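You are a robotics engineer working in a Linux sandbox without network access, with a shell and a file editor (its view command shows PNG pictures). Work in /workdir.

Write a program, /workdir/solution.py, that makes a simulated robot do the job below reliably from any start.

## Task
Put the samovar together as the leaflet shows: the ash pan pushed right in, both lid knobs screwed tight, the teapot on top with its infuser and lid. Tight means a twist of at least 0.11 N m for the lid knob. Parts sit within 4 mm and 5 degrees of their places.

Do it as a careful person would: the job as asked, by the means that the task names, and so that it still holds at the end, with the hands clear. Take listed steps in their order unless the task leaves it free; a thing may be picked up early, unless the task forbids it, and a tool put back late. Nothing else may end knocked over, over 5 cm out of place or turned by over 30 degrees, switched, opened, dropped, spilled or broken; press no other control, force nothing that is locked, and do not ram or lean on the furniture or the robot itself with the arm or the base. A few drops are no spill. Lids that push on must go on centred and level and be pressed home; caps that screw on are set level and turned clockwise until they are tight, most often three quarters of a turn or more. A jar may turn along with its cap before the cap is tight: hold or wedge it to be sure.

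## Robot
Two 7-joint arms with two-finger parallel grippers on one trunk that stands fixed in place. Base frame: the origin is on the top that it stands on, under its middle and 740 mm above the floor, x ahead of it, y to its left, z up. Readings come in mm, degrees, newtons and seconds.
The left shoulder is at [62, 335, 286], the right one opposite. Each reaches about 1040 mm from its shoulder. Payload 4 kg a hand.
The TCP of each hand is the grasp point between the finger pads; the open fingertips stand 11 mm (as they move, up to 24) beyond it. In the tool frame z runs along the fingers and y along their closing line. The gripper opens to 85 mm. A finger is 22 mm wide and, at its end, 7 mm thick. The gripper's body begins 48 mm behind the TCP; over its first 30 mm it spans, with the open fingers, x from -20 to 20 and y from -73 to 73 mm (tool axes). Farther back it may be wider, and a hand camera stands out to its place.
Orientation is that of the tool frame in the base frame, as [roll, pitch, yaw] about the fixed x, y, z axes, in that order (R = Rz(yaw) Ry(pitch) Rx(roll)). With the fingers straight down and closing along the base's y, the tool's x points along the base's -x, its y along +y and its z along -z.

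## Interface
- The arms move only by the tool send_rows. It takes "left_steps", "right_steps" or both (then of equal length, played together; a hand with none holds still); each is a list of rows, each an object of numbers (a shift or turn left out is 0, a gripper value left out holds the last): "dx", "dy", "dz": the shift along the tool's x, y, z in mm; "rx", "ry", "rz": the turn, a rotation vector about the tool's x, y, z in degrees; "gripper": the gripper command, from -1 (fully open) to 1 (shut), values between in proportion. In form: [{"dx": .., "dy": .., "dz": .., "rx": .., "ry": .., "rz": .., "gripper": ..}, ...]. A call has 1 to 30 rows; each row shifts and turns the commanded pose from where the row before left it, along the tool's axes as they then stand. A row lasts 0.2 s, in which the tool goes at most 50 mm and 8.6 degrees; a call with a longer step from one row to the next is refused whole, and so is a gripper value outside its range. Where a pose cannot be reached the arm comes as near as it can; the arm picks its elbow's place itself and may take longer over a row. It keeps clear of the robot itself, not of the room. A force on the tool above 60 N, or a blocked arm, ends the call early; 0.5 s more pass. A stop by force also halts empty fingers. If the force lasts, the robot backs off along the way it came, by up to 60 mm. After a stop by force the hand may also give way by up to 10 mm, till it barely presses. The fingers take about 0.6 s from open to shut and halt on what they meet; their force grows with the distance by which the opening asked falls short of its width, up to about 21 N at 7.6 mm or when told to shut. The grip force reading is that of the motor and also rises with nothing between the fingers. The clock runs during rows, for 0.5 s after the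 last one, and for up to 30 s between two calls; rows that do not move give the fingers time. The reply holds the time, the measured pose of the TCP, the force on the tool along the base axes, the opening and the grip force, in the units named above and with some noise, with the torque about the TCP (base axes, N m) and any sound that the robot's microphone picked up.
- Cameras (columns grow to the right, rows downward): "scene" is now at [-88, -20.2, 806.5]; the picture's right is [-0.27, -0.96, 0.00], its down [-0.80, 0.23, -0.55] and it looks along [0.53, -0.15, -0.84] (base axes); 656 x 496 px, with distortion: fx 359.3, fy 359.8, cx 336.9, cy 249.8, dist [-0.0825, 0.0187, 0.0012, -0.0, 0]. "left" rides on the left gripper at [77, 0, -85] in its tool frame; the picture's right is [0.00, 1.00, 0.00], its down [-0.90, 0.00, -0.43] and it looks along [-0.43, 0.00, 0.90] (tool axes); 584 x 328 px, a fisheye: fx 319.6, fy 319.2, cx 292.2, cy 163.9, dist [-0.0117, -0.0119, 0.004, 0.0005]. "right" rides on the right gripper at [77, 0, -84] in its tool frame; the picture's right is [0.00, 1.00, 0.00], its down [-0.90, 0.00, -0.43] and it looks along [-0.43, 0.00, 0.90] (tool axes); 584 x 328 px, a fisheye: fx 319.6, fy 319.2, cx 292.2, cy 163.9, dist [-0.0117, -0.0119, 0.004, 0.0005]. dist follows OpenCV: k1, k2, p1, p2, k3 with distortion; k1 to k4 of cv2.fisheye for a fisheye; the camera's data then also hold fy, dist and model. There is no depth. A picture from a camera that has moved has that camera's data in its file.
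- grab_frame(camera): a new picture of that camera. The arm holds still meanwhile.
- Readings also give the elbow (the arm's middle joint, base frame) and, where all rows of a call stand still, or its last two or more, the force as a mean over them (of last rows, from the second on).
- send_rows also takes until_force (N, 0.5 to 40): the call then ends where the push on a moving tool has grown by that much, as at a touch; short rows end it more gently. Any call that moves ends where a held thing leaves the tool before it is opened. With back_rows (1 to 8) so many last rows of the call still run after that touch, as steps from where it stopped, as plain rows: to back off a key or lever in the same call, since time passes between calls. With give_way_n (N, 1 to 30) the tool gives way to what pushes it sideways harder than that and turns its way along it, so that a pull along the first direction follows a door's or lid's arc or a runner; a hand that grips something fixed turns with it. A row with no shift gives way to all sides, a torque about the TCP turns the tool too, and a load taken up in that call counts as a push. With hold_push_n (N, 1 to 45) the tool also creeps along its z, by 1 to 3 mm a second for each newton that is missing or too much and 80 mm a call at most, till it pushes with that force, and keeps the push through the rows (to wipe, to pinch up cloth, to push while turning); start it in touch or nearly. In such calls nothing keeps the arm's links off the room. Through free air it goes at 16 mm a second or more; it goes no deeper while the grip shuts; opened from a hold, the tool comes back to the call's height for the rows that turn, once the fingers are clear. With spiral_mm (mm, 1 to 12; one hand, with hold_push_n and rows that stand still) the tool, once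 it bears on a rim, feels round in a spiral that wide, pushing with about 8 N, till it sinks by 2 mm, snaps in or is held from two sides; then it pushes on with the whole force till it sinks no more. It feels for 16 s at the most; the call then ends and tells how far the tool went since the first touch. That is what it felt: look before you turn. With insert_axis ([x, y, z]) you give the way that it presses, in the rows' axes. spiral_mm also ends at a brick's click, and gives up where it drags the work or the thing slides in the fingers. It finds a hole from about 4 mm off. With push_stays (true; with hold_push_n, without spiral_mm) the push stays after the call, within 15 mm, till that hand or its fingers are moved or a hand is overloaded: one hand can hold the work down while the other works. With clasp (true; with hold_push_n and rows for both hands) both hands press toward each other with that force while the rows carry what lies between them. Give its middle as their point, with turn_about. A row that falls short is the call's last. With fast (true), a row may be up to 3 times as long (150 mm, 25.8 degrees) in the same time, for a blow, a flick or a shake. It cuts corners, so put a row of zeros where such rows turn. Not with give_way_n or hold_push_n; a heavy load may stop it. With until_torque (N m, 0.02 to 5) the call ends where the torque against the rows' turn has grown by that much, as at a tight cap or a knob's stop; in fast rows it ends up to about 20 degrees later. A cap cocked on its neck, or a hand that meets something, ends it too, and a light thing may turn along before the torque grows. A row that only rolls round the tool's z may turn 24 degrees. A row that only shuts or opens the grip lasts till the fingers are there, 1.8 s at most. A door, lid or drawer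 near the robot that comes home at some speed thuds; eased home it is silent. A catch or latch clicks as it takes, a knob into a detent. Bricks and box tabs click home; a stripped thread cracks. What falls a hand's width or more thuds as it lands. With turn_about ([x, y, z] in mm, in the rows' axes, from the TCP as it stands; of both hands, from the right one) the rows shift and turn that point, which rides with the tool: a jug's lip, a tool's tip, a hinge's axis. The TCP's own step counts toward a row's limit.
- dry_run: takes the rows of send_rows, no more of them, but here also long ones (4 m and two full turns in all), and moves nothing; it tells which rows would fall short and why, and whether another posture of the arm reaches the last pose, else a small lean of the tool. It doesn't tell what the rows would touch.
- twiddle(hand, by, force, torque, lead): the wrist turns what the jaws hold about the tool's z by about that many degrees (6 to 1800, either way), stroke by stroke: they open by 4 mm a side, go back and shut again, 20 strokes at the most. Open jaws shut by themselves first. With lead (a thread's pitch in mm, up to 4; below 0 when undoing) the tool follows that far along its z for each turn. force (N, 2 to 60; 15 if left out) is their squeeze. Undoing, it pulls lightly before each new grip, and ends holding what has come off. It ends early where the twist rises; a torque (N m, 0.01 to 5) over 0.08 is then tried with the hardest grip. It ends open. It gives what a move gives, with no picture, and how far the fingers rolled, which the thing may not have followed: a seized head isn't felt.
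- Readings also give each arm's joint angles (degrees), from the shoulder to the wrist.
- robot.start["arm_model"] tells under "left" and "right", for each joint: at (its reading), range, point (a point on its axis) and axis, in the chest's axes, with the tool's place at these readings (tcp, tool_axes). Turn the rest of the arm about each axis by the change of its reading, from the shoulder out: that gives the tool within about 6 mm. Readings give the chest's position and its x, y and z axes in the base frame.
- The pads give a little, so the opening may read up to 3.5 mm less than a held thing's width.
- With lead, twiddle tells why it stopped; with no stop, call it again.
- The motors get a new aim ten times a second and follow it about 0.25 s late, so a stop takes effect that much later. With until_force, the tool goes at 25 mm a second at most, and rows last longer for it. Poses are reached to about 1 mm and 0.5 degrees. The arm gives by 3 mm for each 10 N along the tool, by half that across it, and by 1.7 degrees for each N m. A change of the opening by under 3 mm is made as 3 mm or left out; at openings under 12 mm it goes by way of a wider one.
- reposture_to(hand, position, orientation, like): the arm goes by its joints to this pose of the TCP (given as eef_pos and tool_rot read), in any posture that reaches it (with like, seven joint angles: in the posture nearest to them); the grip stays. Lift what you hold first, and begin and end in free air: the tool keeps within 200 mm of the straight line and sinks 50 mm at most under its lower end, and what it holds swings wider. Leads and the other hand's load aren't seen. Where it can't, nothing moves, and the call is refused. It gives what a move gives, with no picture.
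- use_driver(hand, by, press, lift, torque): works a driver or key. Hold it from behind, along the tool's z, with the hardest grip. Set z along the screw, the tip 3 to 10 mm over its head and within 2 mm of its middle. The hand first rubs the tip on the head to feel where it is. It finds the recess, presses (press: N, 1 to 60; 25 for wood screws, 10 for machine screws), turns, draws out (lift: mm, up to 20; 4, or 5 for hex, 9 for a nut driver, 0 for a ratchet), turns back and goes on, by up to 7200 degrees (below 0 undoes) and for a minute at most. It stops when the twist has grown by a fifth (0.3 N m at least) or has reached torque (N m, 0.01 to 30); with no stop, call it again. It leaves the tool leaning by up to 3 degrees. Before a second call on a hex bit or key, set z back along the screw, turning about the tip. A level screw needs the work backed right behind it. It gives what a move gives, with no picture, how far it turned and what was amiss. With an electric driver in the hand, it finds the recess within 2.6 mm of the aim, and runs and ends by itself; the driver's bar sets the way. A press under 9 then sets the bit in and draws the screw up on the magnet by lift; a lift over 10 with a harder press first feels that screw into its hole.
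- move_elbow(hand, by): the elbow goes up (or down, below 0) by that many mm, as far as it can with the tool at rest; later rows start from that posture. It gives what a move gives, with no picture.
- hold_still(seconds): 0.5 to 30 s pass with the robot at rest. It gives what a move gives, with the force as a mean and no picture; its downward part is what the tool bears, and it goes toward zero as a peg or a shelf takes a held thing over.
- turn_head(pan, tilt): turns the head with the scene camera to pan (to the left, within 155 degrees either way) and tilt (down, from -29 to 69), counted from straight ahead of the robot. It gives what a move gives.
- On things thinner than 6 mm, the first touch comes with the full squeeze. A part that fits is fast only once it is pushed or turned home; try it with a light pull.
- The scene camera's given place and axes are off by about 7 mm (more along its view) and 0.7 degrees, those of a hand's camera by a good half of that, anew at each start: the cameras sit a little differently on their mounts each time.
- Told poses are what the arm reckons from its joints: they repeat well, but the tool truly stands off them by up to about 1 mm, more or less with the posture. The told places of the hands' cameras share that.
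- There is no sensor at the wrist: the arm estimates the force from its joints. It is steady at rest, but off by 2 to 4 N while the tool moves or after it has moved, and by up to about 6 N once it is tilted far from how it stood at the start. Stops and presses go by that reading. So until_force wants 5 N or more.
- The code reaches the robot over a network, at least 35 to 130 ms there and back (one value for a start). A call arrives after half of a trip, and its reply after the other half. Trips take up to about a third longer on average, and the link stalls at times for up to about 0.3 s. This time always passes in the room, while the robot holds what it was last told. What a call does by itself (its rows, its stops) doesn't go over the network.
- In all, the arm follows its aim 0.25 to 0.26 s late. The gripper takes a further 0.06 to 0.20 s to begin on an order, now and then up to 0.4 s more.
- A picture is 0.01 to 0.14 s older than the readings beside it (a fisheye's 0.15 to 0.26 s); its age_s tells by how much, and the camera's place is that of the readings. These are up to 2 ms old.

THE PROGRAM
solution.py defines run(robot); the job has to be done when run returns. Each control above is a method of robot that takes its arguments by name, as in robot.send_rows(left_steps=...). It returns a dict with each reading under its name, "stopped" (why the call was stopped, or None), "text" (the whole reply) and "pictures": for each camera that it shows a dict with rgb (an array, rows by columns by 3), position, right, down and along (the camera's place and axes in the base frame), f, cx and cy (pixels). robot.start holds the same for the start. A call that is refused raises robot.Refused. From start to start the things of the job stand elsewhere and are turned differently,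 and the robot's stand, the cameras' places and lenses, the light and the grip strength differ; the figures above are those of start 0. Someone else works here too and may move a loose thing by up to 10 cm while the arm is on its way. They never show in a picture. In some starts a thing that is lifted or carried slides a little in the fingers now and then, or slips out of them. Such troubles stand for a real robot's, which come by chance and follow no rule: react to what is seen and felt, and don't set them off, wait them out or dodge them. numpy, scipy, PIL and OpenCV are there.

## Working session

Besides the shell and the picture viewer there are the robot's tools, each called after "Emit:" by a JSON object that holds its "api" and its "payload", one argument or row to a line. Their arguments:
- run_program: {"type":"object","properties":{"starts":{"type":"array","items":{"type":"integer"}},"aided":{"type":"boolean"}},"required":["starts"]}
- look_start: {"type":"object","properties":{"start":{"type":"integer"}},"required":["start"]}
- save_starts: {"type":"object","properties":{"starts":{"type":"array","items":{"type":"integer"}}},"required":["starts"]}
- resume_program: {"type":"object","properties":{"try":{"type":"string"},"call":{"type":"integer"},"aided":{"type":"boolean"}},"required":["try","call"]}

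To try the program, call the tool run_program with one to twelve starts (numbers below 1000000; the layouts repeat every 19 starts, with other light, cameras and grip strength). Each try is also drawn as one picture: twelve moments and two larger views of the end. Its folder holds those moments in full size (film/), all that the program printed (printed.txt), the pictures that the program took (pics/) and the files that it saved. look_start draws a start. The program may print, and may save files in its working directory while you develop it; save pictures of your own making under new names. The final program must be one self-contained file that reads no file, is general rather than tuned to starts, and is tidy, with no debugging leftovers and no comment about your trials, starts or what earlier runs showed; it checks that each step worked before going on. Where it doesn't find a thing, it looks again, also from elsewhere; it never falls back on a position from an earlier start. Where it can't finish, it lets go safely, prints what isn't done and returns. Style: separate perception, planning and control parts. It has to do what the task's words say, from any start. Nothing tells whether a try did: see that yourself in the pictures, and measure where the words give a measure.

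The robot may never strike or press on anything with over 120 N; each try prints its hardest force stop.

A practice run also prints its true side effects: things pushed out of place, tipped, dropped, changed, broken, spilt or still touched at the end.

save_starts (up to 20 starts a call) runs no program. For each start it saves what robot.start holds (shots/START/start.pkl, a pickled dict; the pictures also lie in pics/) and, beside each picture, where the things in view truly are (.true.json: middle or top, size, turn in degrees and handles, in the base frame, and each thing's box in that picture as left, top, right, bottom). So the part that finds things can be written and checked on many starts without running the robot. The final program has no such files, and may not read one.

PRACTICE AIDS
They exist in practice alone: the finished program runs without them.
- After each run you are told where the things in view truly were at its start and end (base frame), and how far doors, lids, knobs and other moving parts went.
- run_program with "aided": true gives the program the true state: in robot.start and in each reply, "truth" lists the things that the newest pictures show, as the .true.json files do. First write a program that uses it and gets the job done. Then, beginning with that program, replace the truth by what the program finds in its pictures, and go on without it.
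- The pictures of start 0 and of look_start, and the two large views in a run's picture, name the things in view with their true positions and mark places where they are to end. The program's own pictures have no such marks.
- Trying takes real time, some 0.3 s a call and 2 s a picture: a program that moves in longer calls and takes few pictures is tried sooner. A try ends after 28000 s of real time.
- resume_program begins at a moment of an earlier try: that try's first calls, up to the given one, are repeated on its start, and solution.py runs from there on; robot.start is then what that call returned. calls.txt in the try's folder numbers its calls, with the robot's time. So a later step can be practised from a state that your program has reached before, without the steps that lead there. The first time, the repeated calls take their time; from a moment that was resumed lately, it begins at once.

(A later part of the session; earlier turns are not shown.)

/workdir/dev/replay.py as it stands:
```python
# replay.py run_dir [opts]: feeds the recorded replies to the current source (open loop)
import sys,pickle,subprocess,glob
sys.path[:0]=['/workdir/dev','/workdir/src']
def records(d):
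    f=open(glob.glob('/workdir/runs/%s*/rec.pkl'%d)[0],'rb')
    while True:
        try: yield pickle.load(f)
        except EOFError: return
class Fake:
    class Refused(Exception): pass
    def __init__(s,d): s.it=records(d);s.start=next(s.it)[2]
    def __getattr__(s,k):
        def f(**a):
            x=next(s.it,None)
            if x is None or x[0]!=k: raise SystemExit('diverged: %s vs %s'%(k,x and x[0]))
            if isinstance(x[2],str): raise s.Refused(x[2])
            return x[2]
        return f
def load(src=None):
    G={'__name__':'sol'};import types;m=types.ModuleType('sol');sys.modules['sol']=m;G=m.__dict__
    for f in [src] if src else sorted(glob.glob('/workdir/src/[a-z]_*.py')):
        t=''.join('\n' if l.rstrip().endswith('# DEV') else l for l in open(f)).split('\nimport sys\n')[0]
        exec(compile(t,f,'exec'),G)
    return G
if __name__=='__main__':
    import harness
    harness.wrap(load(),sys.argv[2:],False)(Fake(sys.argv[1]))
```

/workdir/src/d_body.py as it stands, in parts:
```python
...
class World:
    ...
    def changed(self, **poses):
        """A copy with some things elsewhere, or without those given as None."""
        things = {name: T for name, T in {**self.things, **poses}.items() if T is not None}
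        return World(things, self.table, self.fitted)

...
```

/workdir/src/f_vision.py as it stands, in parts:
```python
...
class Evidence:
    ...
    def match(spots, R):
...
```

```bash
cd /workdir; cat > dev/log <<'E'
#!/bin/bash
# log RUN [from to]: condensed trace
f=$(ls -d /workdir/runs/$1*| head -1)/printed.txt
awk -v a=${2:-0} -v b=${3:-99999} '{ if (match($0,/^\[[0-9]+/)) n=substr($0,2,RLENGTH-1)+0; if (n>=a && n<=b) print }' $f | sed 's/stopped in row \([0-9]*\) ([a-z]* hand): the force on the tool changed.*/STOP/; s/  */ /g; s/est-true //; s/\[ /[/g; s/ \]/]/g; s/ c[0-9]*\]/]/' | cut -c1-${W:-190}
E
chmod +x dev/log; dev/log 020_start4 0 300 | grep -v "\] send\|LOOK AT"
```

```text
[0 t0] room [1304. 864.] drawings 8.3 [401. 609.] <leaflet [2.3 10.8 3.9] yaw 1.0 tilt 0.0/0> <boiler est-true [5.2 9.5 -0.] yaw -0.0 tilt 0.0/0>
[11 t37] mount left [-2.97 1.83 -2.19 -0.11 0.12 -0.06] [np.float64(0.75), np.float64(0.71), np.float64(0.72), np.float64(0.79)] <boiler [0.2 -0.2 -0.] yaw 0.5 tilt 0.0/0>
[21 t69] mount right [-0.97 1.24 0.95 -0.06 0.43 -0.14] [np.float64(0.79), np.float64(0.82), np.float64(0.82), np.float64(0.85)] <boiler [0.5 -0.1 -0.] yaw 0.3 tilt 0.0/0>
[23 t74] mount scene [7.69 2.63 -13.13 -0.2 0.12 -0.11]
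[23 t74] room [1312. 872.] drawings 10.9 [399. 602.] <leaflet [0.9 3.8 3.9] yaw -0.0 tilt 0.0/0> <boiler est-true [0.5 -0.1 -0.] yaw 0.3 tilt 0.0/0>
[23 t74] review scene changed ['block new', 'teapot new', 'ring new', 'pan new', 'insert new', 'potlid new', 'knob 1 new', 'handle new', 'infuser new'] missing ['knob 2']
[23 t74] review left changed ['teapot 8', 'ring 7'] missing ['knob 2']
[23 t74] review right changed ['knob 1 9'] missing ['knob 2']
[23 t74] review left changed ['knob 2 new'] missing []
[23 t74] mount scene [9.93 -1.35 -6.52 -0.48 -0.08 0.06]
[23 t74] review scene changed ['lid new', 'teapot new', 'ring new', 'potlid new'] missing []
[23 t74] STATE pan
[24 t74] TAKE pan left table [524. 110.] lean 0 w 14 cost 11 [24. 43. -0. 82. 0. 55. 11.] [25. 40. -0. 89. 0. 51. -55.]
[31 t109] measure pan [580.4 89.3 13.9] 1.00/0.74/0.98 1.00/0.76/0.96 <pan [0.4 0.3 -0.1] yaw -0.1 tilt 0.0/0>
[35 t113] in fingers pan [-0.26 -0.15 -0.15 -0.2 -0.02 0.09] px 0.58 0.94/0.77/0.95 op 14.0 <pan [0.4 -0.6 -0.1] yaw 0.7 tilt 0.1/0>
[39 t119] in fingers pan [-0.11 -0.08 0.21 -0.28 0.06 0.1] px 0.50 0.94/0.77/0.95 op 14.0 <pan [0.2 1. -0.5] yaw -0.1 tilt 0.3/0>
[46 t127] measure pan [550.3 124.5 13.9] 1.00/0.74/0.95 1.00/0.72/0.96 <pan [0.3 0.5 -0.1] yaw -0.2 tilt 0.0/0>
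[46 t127] STATE pan
[47 t127] TAKE pan right seat lean 45 w 14 cost 80 [34. 46. -29. 121. 131. 44. -142.] [11. 70. -43. 56. -4. 74. 104.]
[60 t159] measure pan [550.7 124.3 13.9] 1.00/0.77/0.94 1.00/0.83/0.95 <pan [0.7 0.3 -0.1] yaw -0.3 tilt 0.0/0>
[64 t162] in fingers pan [0.45 0.19 -0.69 0.13 -0.52 -0.13] px 0.28 0.96/0.82/0.92 op 14.0 <pan [-0.2 0.1 -0.1] yaw -0.1 tilt 0.0/0>
[71 t180] in fingers pan [-1.13 0.06 0.8 0.15 1.22 -0.08] px 1.09 0.97/0.80/0.93 op 14.0 <pan [-0.2 0.8 0.1] yaw -0.5 tilt 0.3/0>
[71 t180] samovar moved [0.34 0.35 -0.] 0.27/0.93/0.90 <boiler [0.5 0.4 -0.] yaw 0.3 tilt 0.0/0>
[74 t185] samovar moved [-0.74 -0.44 -0.37] 0.90/0.78/0.92 <boiler [0.1 -0.2 -0.] yaw -0.0 tilt 0.0/0>
[79 t191] in fingers pan [0.23 -0.05 -0.56 0.12 -0.91 -0.13] px 0.61 0.94/0.79/0.92 op 14.0 <pan [-0.7 0.5 0.5] yaw -0.0 tilt 0.2/0>
[79 t191] samovar moved [0.5 -0.46 0.33] 0.17/0.83/0.82 <boiler [0.9 -0.4 -0.] yaw 0.3 tilt 0.0/0>
[86 t205] pan short -0.6
[93 t210] samovar moved [-1.44 2.83 0.74] 0.39/0.91/0.91 <boiler [-2.4 0.8 -0.] yaw 0.0 tilt 0.0/0>
[93 t210] inspect pan True off [0.92 -2.64 0.89 -3.89 1.06 -0.92] 0.45/0.67/0.91 0.44/0.31/0.93 <pan [-1.1 0.8 0.7] yaw -0.9 tilt 4.0/0>
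[93 t210] STATE handle
[94 t210] TAKE handle left seat lean 0 w 29.3 cost 27 [66. 24. 0. 114. -0. 42. 84.] [41. 8. 0. 129. -0. 43. 92.]
[103 t224] measure handle [219.6 -14.5 23.1] 1.00/0.74/0.90 1.00/0.73/0.90 <handle [-0.4 0.5 -0.9] yaw -0.1 tilt 0.0/0>
[107 t228] in fingers handle [-1. -0.08 2.34 0.12 0.09 -0.08] px 1.05 0.90/0.81/0.93 op 30.1 <handle [0.5 0.8 -0.9] yaw -0.2 tilt 0.1/0>
[112 t233] in fingers handle [-1.72 -0.47 11.7 0.44 -0. -0.09] px 8.57 0.95/0.71/0.95 op 30.1 <handle [-0.9 0.9 8.7] yaw 0.1 tilt 0.1/1>
[112 t233] samovar moved [1.76 -0.96 -0.28] 0.23/0.66/0.96 <boiler [-0.7 1.5 -0.] yaw -0.2 tilt 0.0/0>
[114 t235] in fingers handle [-1.85 -0.44 12.36 0.6 0.7 -0.1] px 9.08 0.95/0.73/0.92 op 30.1 <handle [-0.1 0.8 8.7] yaw -0.0 tilt 0.2/1>
[114 t235] samovar moved [-0.4 0.01 0.21] 0.22/0.67/0.97 <boiler [-0.8 1.1 -0.] yaw -0.0 tilt 0.0/0>
[118 t240] inserted handle short -1.5
[123 t244] samovar moved [-0.15 0.36 0.08] 0.51/0.67/0.94 <boiler [-1.2 1.2 -0.] yaw 0.1 tilt 0.0/0>
[123 t244] inspect handle True off [0.63 -0.32 -1.64 -0.11 0.3 -1.48] 0.93/0.57/0.90 0.94/0.61/0.94 <handle [0.4 0.6 -2.1] yaw -1.4 tilt 0.3/0>
[123 t244] STATE insert
[124 t244] TAKE insert left seat lean 0 w 45 cost 20 [40. 44. -0. 63. 0. 73. 95.] [18. -0. 1. 104. -0. 76. 100.]
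[130 t252] measure insert [514.3 -49. 51.] 1.00/0.94/0.93 1.00/0.96/0.95 <insert [0.3 -0. 0.] yaw - tilt 0.0/0>
[134 t256] in fingers insert [0.16 -0.24 -0.26 -0.46 0.02 -0.] px 0.44 0.95/0.95/0.96 op 44.5 <insert [-0.4 -0.3 -0.] yaw - tilt 0.0/0>
[139 t262] in fingers insert [0.29 -0.1 -0.28 -0.51 -0.13 0.] px 0.30 0.96/0.89/0.99 op 44.5 <insert [0.5 0.1 -0.2] yaw - tilt 0.4/1>
[139 t262] samovar moved [0.15 -0.96 -0.48] 0.77/0.84/0.91 <boiler [-0.6 0.9 -0.] yaw -0.4 tilt 0.0/0>
[141 t264] in fingers insert [1.2 -0.33 -1.64 0.3 1.81 -0.02] px 1.95 0.95/0.79/0.98 op 44.5 <insert [-0.4 0.2 0.] yaw - tilt 0.4/1>
[141 t264] samovar moved [0.07 0.01 0.11] 0.75/0.83/0.90 <boiler [-0.5 0.9 -0.] yaw -0.3 tilt 0.0/0>
[145 t272] inserted insert short -0.3
[150 t276] samovar moved [-0.51 0.4 0.03] 0.84/0.84/0.92 <boiler [-1.1 0.8 -0.] yaw -0.3 tilt 0.0/0>
[150 t276] inspect insert True off [0.17 0.14 -0.49 0.24 0.03 0.] 0.80/0.80/0.99 0.84/0.79/0.97 <insert [-0.1 -0.6 -0.3] yaw - tilt 0.2/0>
[150 t276] STATE lid
[151 t276] TAKE lid left seat lean 0 w 55.3 cost 12 [80. 33. -0. 100. 0. 47. 75.] [18. 4. 1. 116. -0. 60. 146.]
[157 t284] measure lid [138.2 -121. 15.7] 1.00/0.90/0.97 0.93/0.90/0.96 <lid [0.2 1. -0.3] yaw 0.1 tilt 0.0/0>
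[161 t288] in fingers lid [0.15 -0.16 0.1 -0.12 0. -0.16] px 0.36 0.85/0.90/0.92 op 56.0 <lid [0.2 0.1 -0.2] yaw 0.1 tilt 0.1/0>
[165 t296] repo left at [349.6 236.7 299.4] err [-0. 0.2 0.3] F [-1.2 -1. -1.8] op 56.0 (array([18., 1., 1., 107., -0., 72., 146.]), array([27., 0., 9., 108., -0., 72., 146.]))
[167 t297] in fingers lid [0.12 -0.21 0.35 -0.15 -0.01 -0.17] px 0.21 0.85/0.87/0.93 op 56.0 <lid [-0.4 0.3 -0.1] yaw -0.2 tilt 0.1/0>
[167 t297] samovar moved [0.25 -0.58 0.01] 0.12/0.68/0.80 <boiler [-0.5 0.6 -0.] yaw -0.3 tilt 0.0/0>
[169 t299] in fingers lid [0.28 -0.17 0.26 -0.13 0.02 -0.02] px 0.31 0.85/0.79/0.91 op 56.0 <lid [-0. 0.6 0.] yaw -0.1 tilt 0.1/0>
[169 t299] samovar moved [0. 0. 0.] 0.07/0.68/0.78 <boiler [-0.5 0.6 -0.] yaw -0.3 tilt 0.0/0>
[173 t304] inserted lid short -0.1
[178 t308] samovar moved [0. 0. 0.] 0.06/0.56/0.92 <boiler [-0.5 0.6 -0.] yaw -0.3 tilt 0.0/0>
[178 t308] inspect lid True off [0.13 -0.55 -0.89 0.22 0.13 0.24] 0.88/0.88/0.97 0.95/0.88/0.98 <lid [-0.2 -0. -0.8] yaw -0.0 tilt 0.3/0>
[178 t308] STATE knob 1
[179 t308] TAKE knob 1 left table [191. -129.] lean 45 w 21.4 cost 53 [73. 55. 0. 83. 43. 71. 41.] [46. 62. -23. 65. -12. 87. 136.]
[187 t321] measure knob 1 [442.2 -15.3 10.9] 1.00/0.81/0.96 1.00/0.75/0.96 <knob 1 [-0.8 0.7 -0.1] yaw - tilt 89.7/90>
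[191 t325] in fingers knob 1 [-1.09 -0.12 1.56 -0.07 -0.67 -0.1] px 0.43 0.89/0.66/0.95 op 22.0 <knob 1 [0.3 0.6 -0.1] yaw - tilt 89.7/90>
[197 t334] in fingers knob 1 [-0.8 0.3 1.39 -0.2 -0.22 -0.13] px 0.67 0.88/0.86/0.97 op 22.0 <knob 1 [-0.4 -0.1 0.2] yaw - tilt 0.2/1>
[204 t341] measure knob 1 [174.7 -124.4 16.4] 1.00/0.75/0.96 1.00/0.80/0.96 <knob 1 [-1.3 0.6 -0.6] yaw - tilt 0.0/0>
[204 t341] STATE knob 1
[205 t341] TAKE knob 1 left seat lean 0 w 21.4 cost 11 [76. 34. -0. 98. 0. 48. 134.] [28. 1. 1. 117. -0. 62. 136.]
[211 t349] measure knob 1 [175.1 -124.3 16.4] 1.00/0.88/0.96 1.00/0.84/0.96 <knob 1 [-0.9 0.7 -0.6] yaw - tilt 0.0/0>
[215 t352] in fingers knob 1 [-0.36 0.24 0.09 -0.03 -2.62 -0.01] px 1.21 0.90/0.68/0.90 op 21.6 <knob 1 [-0.9 0.7 -0.6] yaw - tilt 0.2/0>
[219 t359] repo left at [313.1 196.3 250.6] err [-0.1 0.5 -0.4] F [-1.5 -0.7 0.8] op 21.6 (array([28., 1., 1., 117., -0., 62., 136.]), array([41., 1., 13., 117., 0., 62., 136.]))
[220 t359] in fingers knob 1 [-0.38 -0.14 0.2 -0.1 0.6 0.] px 1.18 0.89/0.82/0.81 op 21.6 <knob 1 [-0.4 0.5 -0.2] yaw - tilt 0.3/0>
[220 t359] samovar moved [0.24 1.09 -0.16] 0.63/0.88/0.96 <lid [-0.6 0.7 0.] yaw 0.0 tilt 0.0/0>
[224 t376] in fingers knob 1 [-0.17 -0.32 -0.42 0.08 0.46 -0.] px 1.25 0.88/0.81/0.82 op 21.6 <knob 1 [-0.8 0.6 -0.2] yaw - tilt 0.2/0>
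[224 t376] samovar moved [-0.38 -0.34 0.13] 0.84/0.84/0.96 <lid [-0.5 0.3 0.] yaw 0.1 tilt 0.0/0>
[226 t380] inserted knob 1 short 3.7
[227 t443] twiddle [312.8 197.9 214.3] [10. 4. -18. 121. 1. 55. 149.] {'stopped': None, 'time_s': 443.4, 'fingers rolled': 1020.0, 'strokes': 6}
[228 t466] twiddle [311.2 199.1 213.9] [19. 4. -8. 121. 0. 55. -32.] {'stopped': 'the twist at the wrist rose to the torque asked for', 'time_s': 465.7, 'fingers rolled': 42.0, 'strokes': 2}
[233 t469] samovar moved [0.84 -0.07 -0.07] 0.77/0.74/0.95 <lid [-0.7 0.5 0.] yaw 3.1 tilt 0.0/0>
[233 t469] inspect knob 1 True off [-1.17 3.51 -0.07 0.33 0.92 -0.] 1.00/0.77/0.70 1.00/0.81/0.73 <knob 1 [-1.2 -0.1 -1.5] yaw - tilt 1.0/0>
knob 1: the knob 1 sits 4 mm and 1 degrees off
[233 t469] STATE knob 1
[234 t469] review scene changed [] missing ['knob 1']
[236 t473] review left changed [] missing ['knob 1']
[238 t476] review left changed [] missing ['knob 1']
[240 t479] review left changed [] missing ['knob 1']
[244 t491] review left changed [] missing ['knob 1']
[247 t500] repo left at [430.3 299.5 476.6] err [0.5 -0.2 0.1] F [-1.3 -0.3 0.6] op 35.6 (array([4., 2., 0., 74., -1., 95., 86.]), array([18., 2., 15., 74., -1., 95., 87.]))
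[250 t507] review right changed [] missing ['knob 1']
[252 t511] review right changed [] missing ['knob 1']
[256 t520] review left changed [] missing ['knob 1']
[258 t524] review left changed [] missing ['knob 1']
[260 t528] review left changed [] missing ['knob 1']
[263 t536] review left changed [] missing ['knob 1']
knob 1: the knob 1 is nowhere to be seen
[263 t536] STATE knob 1
[264 t536] review scene changed [] missing ['knob 1']
[266 t541] review left changed [] missing ['knob 1']
[268 t545] review left changed [] missing ['knob 1']
[271 t550] review left changed [] missing ['knob 1']
[273 t557] repo left at [386.5 337.9 416.2] err [0.5 0.4 -0.3] F [-1.3 -1. 0.9] op 35.6 (array([-1., 2., 0., 85., 0., 93., 103.]), array([10., 1., 12., 85., -0., 93., 104.]))
[276 t564] review right changed [] missing ['knob 1']
[281 t576] review left changed [] missing ['knob 1']
[285 t588] repo right at [298.1 -126.3 391.8] err [0.4 -0.3 -0.1] F [1.3 -0.9 0.4] op 28.4 (array([27., -0., -10., 91., -3., 88., 88.]), array([19., 0., -19., 91., -3., 88., 88.]))
[287 t591] review right changed [] missing ['knob 1']
[291 t601] review left changed [] missing ['knob 1']
[293 t604] review left changed [] missing ['knob 1']
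[296 t610] review left changed [] missing ['knob 1']
knob 1: the knob 1 is nowhere to be seen
[296 t610] STATE knob 1
[297 t610] review scene changed [] missing ['knob 1']
```

```bash
cd /workdir; W=170 dev/log 020_start8 23 477 | grep -v "\] send\|LOOK AT\|STATE\|measure\|repo" | cut -c1-170
```

```text
[23 t70] mount right [-0.11 -2.42 -3.17 -0.16 0.28 -0.26] [np.float64(0.84), np.float64(0.72), np.float64(0.74), np.float64(0.82)] <boiler [1.3 -0.3 -0.] yaw -0.3 tilt 0.
[26 t77] mount scene [16.27 -5.08 -12.79 0.21 -0.78 0.06]
[26 t77] room [1320. 872.] drawings 9.7 [345. 517.] <leaflet [3.5 7.4 3.9] yaw -1.0 tilt 0.0/0> <boiler est-true [1.3 -0.3 -0.] yaw -0.3 tilt 0.0/0>
[26 t77] review scene changed ['block new', 'teapot new', 'insert new', 'ring new', 'potlid new', 'pan new', 'knob 1 new', 'infuser new', 'handle new', 'knob 2 new'] miss
[26 t77] review left changed ['potlid 7'] missing []
[26 t77] review right changed ['teapot 11'] missing []
[26 t77] mount scene [6.56 -2.3 -3.22 0.38 -0.14 0.53]
[26 t77] review scene changed ['block new', 'potlid new', 'knob 2 new'] missing []
[27 t77] TAKE pan right table [515. -51.] lean 0 w 14 cost 20 [42. 46. -0. 75. 0. 59. 3.] [31. 42. -0. 85. 0. 53. 89.]
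[38 t109] in fingers pan [0.06 0.31 -0.63 -0.32 0.03 -0.1] px 0.74 0.94/0.75/0.94 op 14.1 <pan [1. -0.9 -0.1] yaw -0.5 tilt 0.1/0>
[43 t117] in fingers pan [-0.08 -0.18 -0.8 -0.25 0.1 -0.09] px 1.14 0.94/0.78/0.94 op 14.1 <pan [1. -0.6 -0.2] yaw 0.1 tilt 0.1/0>
[51 t124] TAKE pan right seat lean 45 w 14 cost 44 [3. 59. 0. 72. -40. 78. 136.] [14. 54. 0. 79. -41. 76. 137.]
[62 t137] in fingers pan [0.57 0.21 0.22 -0.03 -0.32 0.2] px 1.06 0.94/0.84/0.95 op 14.1 <pan [-0.2 -1.3 -0.1] yaw 0.2 tilt 0.0/0>
[66 t141] in fingers pan [0.54 0.35 0.34 0.05 -0.42 0.31] px 0.25 0.96/0.80/0.95 op 14.1 <pan [0.5 -1.7 0.4] yaw -0.2 tilt 0.1/0>
[66 t141] samovar moved [-0.63 0.9 -0.07] 0.33/0.89/0.94 <boiler [0.2 0. -0.] yaw -0.4 tilt 0.0/0>
[70 t148] samovar moved [0.35 0.41 0.02] 0.91/0.83/0.93 <boiler [0.2 0.5 -0.] yaw -0.4 tilt 0.0/0>
[75 t154] in fingers pan [0.24 0.02 0.46 0.1 -0.5 0.23] px 0.59 0.97/0.79/0.97 op 14.1 <pan [0.5 -1.5 -0.2] yaw -0.3 tilt 0.1/0>
[75 t154] samovar moved [-0.31 -0.5 -0.1] 0.20/0.88/0.78 <boiler [1.3 -1. -0.] yaw -0.5 tilt 0.0/0>
[82 t167] pan short 0.9
[89 t172] samovar moved [-1.03 0.42 0.52] 0.38/0.87/0.94 <boiler [-0.4 -1.3 -0.] yaw 0.1 tilt 0.0/0>
[89 t172] inspect pan True off [0.26 -0.36 -0.51 1.59 0.06 -0.46] 0.39/0.74/0.98 0.42/0.70/0.96 <pan [-0.9 -0.8 -0.6] yaw -0.4 tilt 1.6/0>
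[90 t172] TAKE handle left seat lean 15 w 29.3 cost 29 [64. 45. -0. 75. -4. 45. 13.] [68. 21. 0. 113. 18. 53. -121.]
[105 t202] in fingers handle [-1.65 0.03 2.09 0.18 0.46 0.02] px 0.26 0.90/0.78/0.95 op 30.0 <handle [0.3 -0.4 -0.9] yaw -0.3 tilt 0.2/0>
[111 t213] in fingers handle [-1.9 0.02 1.64 0.25 0.06 0.04] px 1.15 0.89/0.81/0.85 op 30.0 <handle [-0.1 -0.4 -0.9] yaw -0.1 tilt 0.0/1>
[111 t213] samovar moved [1.59 1.38 0.16] 0.35/0.83/0.91 <boiler [-0.1 0.7 -0.] yaw 0.2 tilt 0.0/0>
[113 t215] in fingers handle [-2.83 0.2 2.81 0.16 0.91 -0.08] px 1.02 0.90/0.82/0.87 op 30.0 <handle [0.8 -0.6 -0.9] yaw -0.1 tilt 0.0/1>
[113 t215] samovar moved [-0.09 -1.02 -0.03] 0.33/0.83/0.91 <boiler [0.5 -0.1 -0.] yaw 0.2 tilt 0.0/0>
[117 t220] inserted handle short -0.6
[122 t224] samovar moved [0.03 0.16 0.06] 0.30/0.82/0.89 <boiler [0.5 0. -0.] yaw 0.2 tilt 0.0/0>
[122 t224] inspect handle True off [-0.39 -0.34 -0.28 -0.09 -0.05 -0.31] 0.99/0.73/0.91 1.00/0.74/0.86 <handle [0.7 -0.8 -0.8] yaw -0.1 tilt 0.1/0>
[123 t224] TAKE insert left seat lean 0 w 45 cost 14 [56. 32. 0. 85. -0. 63. -116.] [36. 8. 0. 95. -0. 77. -107.]
[133 t234] in fingers insert [0.11 0.08 -0.11 0.15 -0.1 0.] px 0.17 0.95/0.94/0.98 op 43.7 <insert [0.3 -0.3 -0.] yaw - tilt 0.0/0>
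[138 t240] in fingers insert [-0.17 0.26 -0.22 0.16 -0.21 0.] px 0.55 0.95/0.91/0.92 op 43.7 <insert [-0.4 -0.6 0.3] yaw - tilt 0.2/0>
[138 t240] samovar moved [-0.01 0.29 0.04] 0.80/0.82/0.91 <boiler [0.3 0.2 -0.] yaw 0.3 tilt 0.0/0>
[140 t242] in fingers insert [0.2 0.23 0.02 0.18 -0.19 0.] px 0.32 0.95/0.91/0.93 op 43.7 <insert [0.1 -0.5 0.] yaw - tilt 0.2/0>
[140 t242] samovar moved [0.12 -0.19 -0.03] 0.78/0.83/0.91 <boiler [0.5 0.2 -0.] yaw 0.2 tilt 0.0/0>
[144 t250] inserted insert short -0.4
[149 t254] samovar moved [-0.14 0.5 0.05] 0.86/0.83/0.92 <boiler [0.1 0.4 -0.] yaw 0.3 tilt 0.0/0>
[149 t254] inspect insert True off [-0.25 -1.66 -0.52 -0.29 0.14 -0.] 0.78/0.85/0.89 0.83/0.77/0.83 <insert [0.4 -0.8 -0.3] yaw - tilt 0.3/0>
[150 t254] TAKE lid left seat lean 0 w 55.3 cost 12 [82. 35. -0. 97. 0. 48. -6.] [36. 12. 0. 106. -0. 62. 73.]
[161 t269] in fingers lid [-0.53 0.31 0.07 -0.09 0.17 -0.04] px 0.94 0.86/0.83/0.74 op 55.9 <lid [-0.1 -0.9 -0.3] yaw -0.4 tilt 0.0/0>
[168 t279] in fingers lid [-0.27 -0.14 0.09 -0.05 0.22 -0.03] px 0.83 0.85/0.82/0.81 op 55.9 <lid [0.3 0.1 -0.7] yaw 0.4 tilt 0.3/0>
[168 t279] samovar moved [0.82 -1.45 -0.39] 0.14/0.80/0.67 <boiler [1.5 0.1 -0.] yaw -0.1 tilt 0.0/0>
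[170 t281] in fingers lid [0.06 0.06 -0.06 -0.06 0.21 0.02] px 1.00 0.86/0.76/0.75 op 55.9 <lid [0.3 0.1 -0.7] yaw -0.1 tilt 0.3/0>
[170 t281] samovar moved [0. 0. 0.] 0.08/0.81/0.74 <boiler [1.5 0.1 -0.] yaw -0.1 tilt 0.0/0>
[174 t287] inserted lid short -0.0
[179 t290] samovar moved [0. 0. 0.] 0.04/0.54/0.78 <boiler [1.5 0.1 -0.] yaw -0.1 tilt 0.0/0>
[179 t290] inspect lid True off [-0.83 2.39 -0.1 -0.04 -0.01 -0.47] 0.89/0.65/0.76 0.95/0.67/0.73 <lid [0. -0.1 -0.1] yaw -6.6 tilt 0.0/0>
[180 t290] TAKE knob 1 right table [191. -121.] lean 45 w 21.4 cost 55 [-1. 56. 0. 80. -14. 88. -14.] [19. 47. -28. 108. -2. 69. 150.]
[193 t310] in fingers knob 1 [-0.95 0.13 1.15 -0.02 -0.36 0.01] px 0.40 0.89/0.65/0.97 op 21.8 <knob 1 [0.4 -1.4 -0.1] yaw - tilt 89.9/90>
[199 t322] in fingers knob 1 [-1.21 -0.29 1.32 0.02 0.1 -0.04] px 0.63 0.88/0.91/0.96 op 21.8 <knob 1 [0.9 -0.7 0.4] yaw - tilt 0.3/0>
[207 t329] TAKE knob 1 left seat lean 0 w 21.4 cost 20 [76. 34. -0. 98. 0. 48. 89.] [45. 10. 0. 106. -0. 64. 94.]
[223 t360] in fingers knob 1 [-0.54 -0.17 0.33 0.04 0.03 0.] px 0.54 0.89/0.89/0.97 op 21.8 <knob 1 [0.8 -0.3 -0.6] yaw - tilt 0.1/0>
[228 t366] in fingers knob 1 [-0.5 -0.29 0.73 -0.03 0.79 0.] px 0.66 0.90/0.89/0.88 op 21.8 <knob 1 [-0.1 -0.1 0.2] yaw - tilt 0.1/0>
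[228 t366] samovar moved [-0.32 -0.15 -0.13] 0.56/0.59/0.79 <lid [0.5 -0.4 0.] yaw -7.0 tilt 0.0/0>
[232 t381] in fingers knob 1 [-0.46 -0.11 0.23 -0.03 0.4 0.] px 0.18 0.89/0.81/0.76 op 21.8 <knob 1 [0.7 -0.6 0.3] yaw - tilt 0.2/0>
[232 t381] samovar moved [-0.52 -0.11 -0.02] 0.85/0.66/0.86 <lid [0.2 -0.9 0.] yaw -7.0 tilt 0.0/0>
knob 1: the knob 1 does not go in
[289 t455] in fingers knob 1 [-0.58 0.1 -0.39 -0.12 0.27 -0.] px 1.02 0.89/0.94/0.98 op 21.8 <knob 1 [-0.2 -1. -0.9] yaw - tilt 0.1/1>
[297 t462] TAKE knob 1 left seat lean 0 w 21.4 cost 4 [76. 34. -0. 98. 0. 48. -151.] [45. 10. 0. 106. -0. 64. -146.]
[307 t470] in fingers knob 1 [-0.15 0.03 0.18 -0.09 1.35 0.] px 0.37 0.89/0.79/0.97 op 21.8 <knob 1 [-0.6 -1. -0.6] yaw - tilt 0.2/0>
[312 t476] in fingers knob 1 [0.19 0.12 0.01 -0.12 0.81 0.] px 0.31 0.88/0.82/0.83 op 21.8 <knob 1 [0.7 -0.6 -0.] yaw - tilt 0.3/0>
[312 t476] samovar moved [0.04 -0.37 -0.07] 0.88/0.68/0.87 <lid [0.4 -1.3 0.] yaw -7.1 tilt 0.0/0>
[315 t478] in fingers knob 1 [0.03 -0.22 -0.03 -0.2 0.59 -0.] px 0.42 0.89/0.84/0.81 op 21.8 <knob 1 [0.3 -1.3 -0.7] yaw - tilt 0.3/0>
[315 t478] samovar moved [0.32 0.12 0.04] 0.85/0.72/0.86 <lid [0.5 -1. 0.] yaw -7.1 tilt 0.0/0>
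[361 t532] inserted knob 1 short 0.6
[362 t555] twiddle [309.8 80.7 211.7] [29. 14. -19. 110. 5. 57. -21.] {'stopped': 'the grip shut on nothing', 'time_s': 555.4, 'heard': 'thud', 'fingers rolled': 310.0, '
[367 t559] samovar moved [-0.2 -0.59 -0.76] 0.92/0.67/0.66 <lid [-0.1 0.4 0.] yaw -9.9 tilt 0.0/0>
[367 t559] inspect knob 1 False off [0.81 1.67 -2.3 0.21 0.29 -0.] 1.00/0.01/0.12 1.00/0.03/0.08 <knob 1 [65.9 94.5 177.3] yaw - tilt 0.4/90>
knob 1: the knob 1 is not on its seat
[368 t559] review scene changed ['knob 1 212'] missing []
[368 t559] TAKE knob 1 left table [176. -125.] lean 105 w 21.4 cost 92 [83. 41. 30. 96. -17. 63. -153.] [94. 40. 15. 94. 5. 53. -115.]
[380 t580] in fingers knob 1 [0.04 -0.01 -0.73 -0.05 0.76 0.18] px 0.77 0.54/0.84/0.83 op 21.8 <knob 1 [0.1 -0. -0.2] yaw - tilt 90.5/90>
[384 t585] in fingers knob 1 [0.49 0.48 -0.57 0.01 0.42 -0.16] px 1.20 0.90/0.97/0.96 op 21.8 <knob 1 [-0.2 -0.1 -0.] yaw - tilt 90.4/90>
[392 t592] TAKE knob 1 left table [190. -121.] lean 60 w 21.4 cost 67 [49. 40. -0. 103. -40. 51. -50.] [38. 59. -12. 85. -41. 77. 143.]
[403 t604] in fingers knob 1 [-1.64 0.33 2.13 -0.01 -0.82 0.07] px 0.67 0.89/0.56/0.95 op 21.5 <knob 1 [1.4 -0.1 0.3] yaw - tilt 90.0/90>
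[409 t619] in fingers knob 1 [-2.25 0.1 2.74 0.03 -1.14 0.09] px 0.41 0.89/0.83/0.97 op 21.5 <knob 1 [0.4 -0.4 1.5] yaw - tilt 0.3/0>
[417 t626] TAKE knob 1 left seat lean 0 w 21.4 cost 9 [76. 34. -0. 98. 0. 48. 149.] [45. 10. 0. 106. -0. 64. 140.]
[428 t636] in fingers knob 1 [-1.02 -0.16 0.09 0.05 1.24 0.] px 1.32 0.90/0.68/0.95 op 21.8 <knob 1 [0.4 -0.2 -0.6] yaw - tilt 0.2/0>
[433 t642] in fingers knob 1 [-1.48 -0.04 -0.25 0.05 0.59 -0.] px 1.23 0.90/0.87/0.81 op 21.8 <knob 1 [-0.2 -0.3 -0.1] yaw - tilt 0.1/0>
[433 t642] samovar moved [-0.73 0.26 0.06] 0.69/0.72/0.88 <lid [-0.3 -0. 0.] yaw -9.8 tilt 0.0/0>
[437 t659] in fingers knob 1 [-0.66 -0.3 -0.52 0.19 0.68 0.] px 0.39 0.88/0.76/0.80 op 21.8 <knob 1 [-0.1 0.5 -0.2] yaw - tilt 0.2/0>
[437 t659] samovar moved [-0.34 0.27 0.35] 0.85/0.68/0.88 <lid [-0.8 -0.1 0.] yaw -9.5 tilt 0.0/0>
[471 t699] inserted knob 1 short 0.4
[472 t723] twiddle [306.7 78.3 211.7] [30. 14. -18. 110. 5. 57. -27.] {'stopped': 'the grip shut on nothing', 'time_s': 722.9, 'heard': 'thud', 'fingers rolled': 310.0, '
[477 t726] samovar moved [0.61 1.08 0.2] 0.89/0.70/0.70 <lid [-1. 0.9 0.] yaw -9.3 tilt 0.0/0>
[477 t726] inspect knob 1 False off [-2.5 1.68 -2.4 0.31 0.04 -0.] 0.99/0.02/0.14 1.00/0.02/0.12 <knob 1 [41.7 7.3 171.2] yaw - tilt 0.3/180>
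knob 1: the knob 1 is not on its seat
```

```bash
cd /workdir; dev/log 020_start8 168 180; cat dev/moves.py; dev/py dev/moves.py 020_start8 | cut -c1-200 | head -70
```

```text
[168 t279] in fingers lid [-0.27 -0.14 0.09 -0.05 0.22 -0.03] px 0.83 0.85/0.82/0.81 op 55.9 <lid [0.3 0.1 -0.7] yaw 0.4 tilt 0.3/0>
[168 t279] samovar moved [0.82 -1.45 -0.39] 0.14/0.80/0.67 <boiler [1.5 0.1 -0.] yaw -0.1 tilt 0.0/0>
[169 t281] send left at [354.3 113.8 219.7] err [0.1 0.3 -0.8] F [-0.3 -0.4 0.] op 55.9 
[170 t281] in fingers lid [0.06 0.06 -0.06 -0.06 0.21 0.02] px 1.00 0.86/0.76/0.75 op 55.9 <lid [0.3 0.1 -0.7] yaw -0.1 tilt 0.3/0>
[170 t281] samovar moved [0. 0. 0.] 0.08/0.81/0.74 <boiler [1.5 0.1 -0.] yaw -0.1 tilt 0.0/0>
[171 t282] send left at [354.4 113.3 216.6] err [0.2 -0.2 -0.9] F [0.8 -0.3 -0.9] op 55.9 
[172 t284] send left at [354. 113.6 208.] err [-0.2 0.1 -0.5] F [-0.4 0.4 -0.5] op 55.9 
[173 t285] send left at [354.3 113.5 196.1] err [0.1 -0. -0.4] F [-0.2 0.5 -0.3] op 55.9 
[174 t287] send left at [354.1 113.3 192.5] err [-0.1 -0.2 5.] F [-0.3 0.5 -0.2] op 55.9 STOP
[174 t287] inserted lid short -0.0
[179 t290] samovar moved [0. 0. 0.] 0.04/0.54/0.78 <boiler [1.5 0.1 -0.] yaw -0.1 tilt 0.0/0>
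[179 t290] inspect lid True off [-0.83 2.39 -0.1 -0.04 -0.01 -0.47] 0.89/0.65/0.76 0.95/0.67/0.73 <lid [0. -0.1 -0.1] yaw -6.6 tilt 0.0/0>
[179 t290] STATE knob 1
[180 t290] TAKE knob 1 right table [191. -121.] lean 45 w 21.4 cost 55 [-1. 56. 0. 80. -14. 88. -14.] [19. 47. -28. 108. -2. 69. 150.]
# moves.py RUN [name]: truth changes over the recorded calls
import sys;sys.path.insert(0,'/workdir/dev')
from replay import *
import numpy as np
last={};rd=None
for i,(k,a,r) in enumerate(records(sys.argv[1])):
    if isinstance(r,str): continue
    if 'time_s' in r: rd=r
    for t in r.get('truth') or []:
        if len(sys.argv)>2 and sys.argv[2] not in t['name']: continue
        v=np.r_[t['centre'],t['yaw'],t['tilt']]
        L=last.setdefault(t['name'],[])
        if not any(np.abs(v-x).max()<2 for x in L[-(2 if 'knob' in t['name'] else 1):]):
            L.append(v);print(i,k,rd['time_s'],t['name'],v,rd['left_eef_pos'],rd['right_eef_pos'])
0 start 0.0 samovar boiler [324.  82.  90.  41.   0.] [389.5, 245.3, 374.3] [498.6, -336.2, 244.5]
0 start 0.0 ash pan [505.  77.  14. -45.   0.] [389.5, 245.3, 374.3] [498.6, -336.2, 244.5]
0 start 0.0 tap handle [ 333. -284.   24.  103.    0.] [389.5, 245.3, 374.3] [498.6, -336.2, 244.5]
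0 start 0.0 charcoal insert [343. -86.  51.  74.   0.] [389.5, 245.3, 374.3] [498.6, -336.2, 244.5]
0 start 0.0 boiler lid [ 126. -138.   16. -105.    0.] [389.5, 245.3, 374.3] [498.6, -336.2, 244.5]
0 start 0.0 teapot ring [470. 252.  16. -10.   0.] [389.5, 245.3, 374.3] [498.6, -336.2, 244.5]
0 start 0.0 enamel teapot [626. 421.  36.   3.   0.] [389.5, 245.3, 374.3] [498.6, -336.2, 244.5]
0 start 0.0 tea infuser [561. 171.  26.  -3.   0.] [389.5, 245.3, 374.3] [498.6, -336.2, 244.5]
0 start 0.0 teapot lid [800. 300.  16.  62.   0.] [389.5, 245.3, 374.3] [498.6, -336.2, 244.5]
0 start 0.0 lid knob [ 361. -237.   11.  159.   90.] [389.5, 245.3, 374.3] [498.6, -336.2, 244.5]
0 start 0.0 lid knob [ 485. -167.   11.  -70.   90.] [389.5, 245.3, 374.3] [498.6, -336.2, 244.5]
0 start 0.0 small parts block [ 362. -171.   15.   44.    0.] [389.5, 245.3, 374.3] [498.6, -336.2, 244.5]
0 start 0.0 samovar leaflet [341. 510. 133.  48.   0.] [389.5, 245.3, 374.3] [498.6, -336.2, 244.5]
39 send_rows 110.5 ash pan [505.  77.  29. -45.   0.] [325.4, 644.4, 438.8] [485.4, 55.4, 46.2]
40 send_rows 111.6 ash pan [505.  76.  84. -45.   0.] [325.4, 644.4, 438.8] [485.0, 55.1, 100.8]
41 reposture_to 114.5 ash pan [507.  32.  84.  -8.   0.] [325.4, 644.4, 438.8] [503.5, 2.5, 100.6]
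42 reposture_to 117.4 ash pan [499. -24.  84.  30.   0.] [325.4, 644.4, 438.8] [514.7, -50.1, 100.9]
44 send_rows 118.7 ash pan [500. -25.  24.  30.   0.] [325.3, 644.4, 438.8] [514.6, -50.9, 41.1]
45 send_rows 121.2 ash pan [500. -25.  14.  30.   0.] [325.4, 644.4, 438.8] [515.1, -50.9, 30.9]
63 send_rows 138.7 ash pan [500. -25.  29.  30.   0.] [325.4, 644.4, 438.8] [521.5, -63.5, 43.9]
64 send_rows 139.8 ash pan [500. -25.  84.  30.   0.] [325.3, 644.4, 438.8] [521.3, -63.7, 98.7]
65 reposture_to 141.0 ash pan [443.  10.  89.  41.   0.] [325.2, 644.5, 438.8] [471.5, -24.1, 104.2]
74 send_rows 154.2 ash pan [442.  11.  30.  41.   0.] [311.1, 162.8, 166.2] [470.5, -23.0, 44.5]
76 send_rows 155.3 ash pan [438.  15.  30.  41.   0.] [311.1, 162.8, 166.2] [466.3, -19.3, 44.8]
77 send_rows 157.7 ash pan [432.  22.  30.  41.   0.] [311.1, 162.8, 166.2] [459.8, -11.8, 44.9]
78 send_rows 159.0 samovar boiler [322.  85.  90.  41.   0.] [309.4, 164.4, 166.1] [456.4, -7.6, 45.2]
78 send_rows 159.0 ash pan [428.  26.  30.  40.   1.] [309.4, 164.4, 166.1] [456.4, -7.6, 45.2]
79 send_rows 160.8 ash pan [414.  43.  30.  40.   1.] [309.4, 164.4, 166.1] [442.3, 8.8, 44.8]
80 send_rows 162.3 ash pan [402.  57.  30.  40.   1.] [309.4, 164.4, 166.1] [430.0, 23.7, 44.6]
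81 send_rows 165.8 ash pan [393.  69.  30.  41.   1.] [308.0, 166.0, 166.1] [421.1, 35.1, 44.7]
106 send_rows 202.7 tap handle [ 332. -284.   39.  103.    0.] [331.5, -280.2, 67.2] [447.3, -469.0, 438.9]
107 send_rows 203.8 tap handle [ 332. -284.   93.  103.    0.] [331.6, -280.3, 122.0] [447.4, -469.0, 438.9]
108 reposture_to 207.9 tap handle [ 289. -133.  149.  161.    9.] [289.7, -133.8, 177.8] [447.3, -469.0, 438.9]
109 reposture_to 212.0 tap handle [ 261.   34.  195. -139.    1.] [258.7, 31.1, 223.4] [447.3, -469.0, 438.9]
110 reposture_to 213.2 tap handle [ 262.   34.  135. -139.    1.] [258.9, 31.0, 163.1] [447.3, -469.0, 438.9]
112 send_rows 214.8 tap handle [ 261.   36.  116. -139.    1.] [258.8, 32.8, 144.1] [447.3, -469.0, 438.9]
114 send_rows 215.8 tap handle [ 263.   35.  113. -139.    1.] [260.0, 32.4, 141.5] [447.3, -469.0, 438.9]
115 send_rows 217.5 tap handle [ 263.   35.  104. -139.    1.] [260.0, 32.2, 132.8] [447.3, -469.0, 438.9]
116 send_rows 218.7 tap handle [ 262.   35.   95. -139.    1.] [259.9, 32.1, 123.0] [447.3, -469.0, 438.9]
117 send_rows 220.5 tap handle [ 262.   35.   90. -139.    0.] [259.7, 32.0, 117.9] [447.3, -469.0, 438.9]
134 send_rows 235.3 charcoal insert [343. -86.  66.  74.   0.] [343.3, -86.9, 129.8] [447.3, -469.0, 438.9]
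135 send_rows 236.4 charcoal insert [343. -86. 122.  74.   0.] [343.6, -86.6, 185.1] [447.3, -469.0, 438.9]
136 reposture_to 238.3 charcoal insert [367.  -9. 298.  93.  14.] [356.7, 2.1, 359.4] [447.4, -468.9, 438.9]
137 reposture_to 240.1 charcoal insert [353. 115. 256.  85.   0.] [352.9, 114.1, 319.7] [447.3, -469.0, 438.9]
139 send_rows 241.7 charcoal insert [352. 115. 237.  85.   0.] [352.4, 114.2, 300.4] [447.3, -469.0, 438.9]
141 send_rows 242.7 charcoal insert [352. 115. 234.  85.   0.] [352.9, 114.0, 297.6] [447.3, -469.0, 438.9]
142 send_rows 244.4 charcoal insert [353. 114. 225.  85.   0.] [353.0, 113.9, 288.4] [447.3, -469.0, 438.9]
143 send_rows 248.5 charcoal insert [352. 115. 146.  85.   0.] [352.9, 113.9, 209.4] [447.3, -469.0, 438.9]
144 send_rows 250.4 charcoal insert [353. 114. 141.  86.   0.] [353.0, 113.5, 204.2] [447.3, -469.0, 438.9]
162 send_rows 270.1 boiler lid [ 126. -139.   31. -105.    0.] [125.6, -139.5, 53.0] [447.3, -469.0, 438.9]
163 send_rows 271.2 boiler lid [ 125. -138.   86. -105.    0.] [125.5, -138.6, 108.1] [447.3, -469.0, 438.9]
164 reposture_to 272.6 boiler lid [ 125. -138.  146. -105.    0.] [125.0, -138.8, 168.3] [447.3, -469.0, 438.9]
165 reposture_to 275.3 boiler lid [ 277.  -33.  217. -122.    0.] [277.4, -33.9, 239.4] [447.4, -469.0, 438.9]
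166 reposture_to 278.1 boiler lid [ 353.  115.  278. -139.    0.] [353.0, 114.4, 300.0] [447.4, -469.0, 438.9]
167 reposture_to 279.4 boiler lid [ 352.  115.  217. -139.    0.] [352.3, 114.8, 238.7] [447.3, -469.0, 438.9]
169 send_rows 281.0 boiler lid [ 354.  114.  198. -139.    0.] [354.3, 113.8, 219.7] [447.3, -469.0, 438.9]
171 send_rows 282.3 boiler lid [ 354.  114.  195. -139.    0.] [354.4, 113.3, 216.6] [447.3, -469.0, 438.9]
172 send_rows 284.0 boiler lid [ 354.  114.  186. -139.    0.] [354.0, 113.6, 208.0] [447.3, -469.0, 438.9]
173 send_rows 285.2 boiler lid [ 354.  114.  174. -139.    0.] [354.3, 113.5, 196.1] [447.3, -469.0, 438.9]
174 send_rows 286.9 boiler lid [ 354.  114.  170. -139.    0.] [354.1, 113.3, 192.5] [447.3, -469.0, 438.9]
175 send_rows 287.8 boiler lid [ 352.  115.  170. -133.    0.] [354.3, 113.2, 192.7] [447.3, -469.0, 438.9]
192 send_rows 309.5 lid knob [ 361. -237.   11. -109.   90.] [325.3, 644.2, 438.3] [375.1, -243.7, 26.8]
194 send_rows 310.8 lid knob [ 361. -237.   27. -119.   90.] [325.3, 644.2, 438.3] [374.8, -243.8, 42.6]
194 send_rows 310.8 lid knob [ 485. -167.   11.  -70.   90.] [325.3, 644.2, 438.3] [374.8, -243.8, 42.6]
195 send_rows 311.9 lid knob [ 361. -237.   81. -117.   90.] [325.3, 644.2, 438.3] [374.9, -244.0, 96.7]
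196 reposture_to 315.4 lid knob [ 305. -182.   79.  -77.   76.] [325.3, 644.2, 438.3] [320.3, -185.7, 94.8]
196 reposture_to 315.4 lid knob [ 485. -167.   11.  -70.   90.] [325.3, 644.2, 438.3] [320.3, -185.7, 94.8]
197 reposture_to 318.9 lid knob [ 241. -143.   82.  -37.   42.] [325.3, 644.2, 438.3] [257.0, -143.9, 97.1]
198 reposture_to 322.3 lid knob [ 174. -124.   86.   15.    0.] [325.3, 644.2, 438.3] [190.3, -120.6, 101.1]
198 reposture_to 322.3 lid knob [ 485. -167.   11.  -70.   90.] [325.3, 644.2, 438.3] [190.3, -120.6, 101.1]Traceback (most recent call last):
  File "/workdir/dev/moves.py", line 14, in <module>
    L.append(v);print(i,k,rd['time_s'],t['name'],v,rd['left_eef_pos'],rd['right_eef_pos'])
                ~~~~~^^^^^^^^^^^^^^^^^^^^^^^^^^^^^^^^^^^^^^^^^^^^^^^^^^^^^^^^^^^^^^^^^^^^^
BrokenPipeError: [Errno 32] Broken pipe
```

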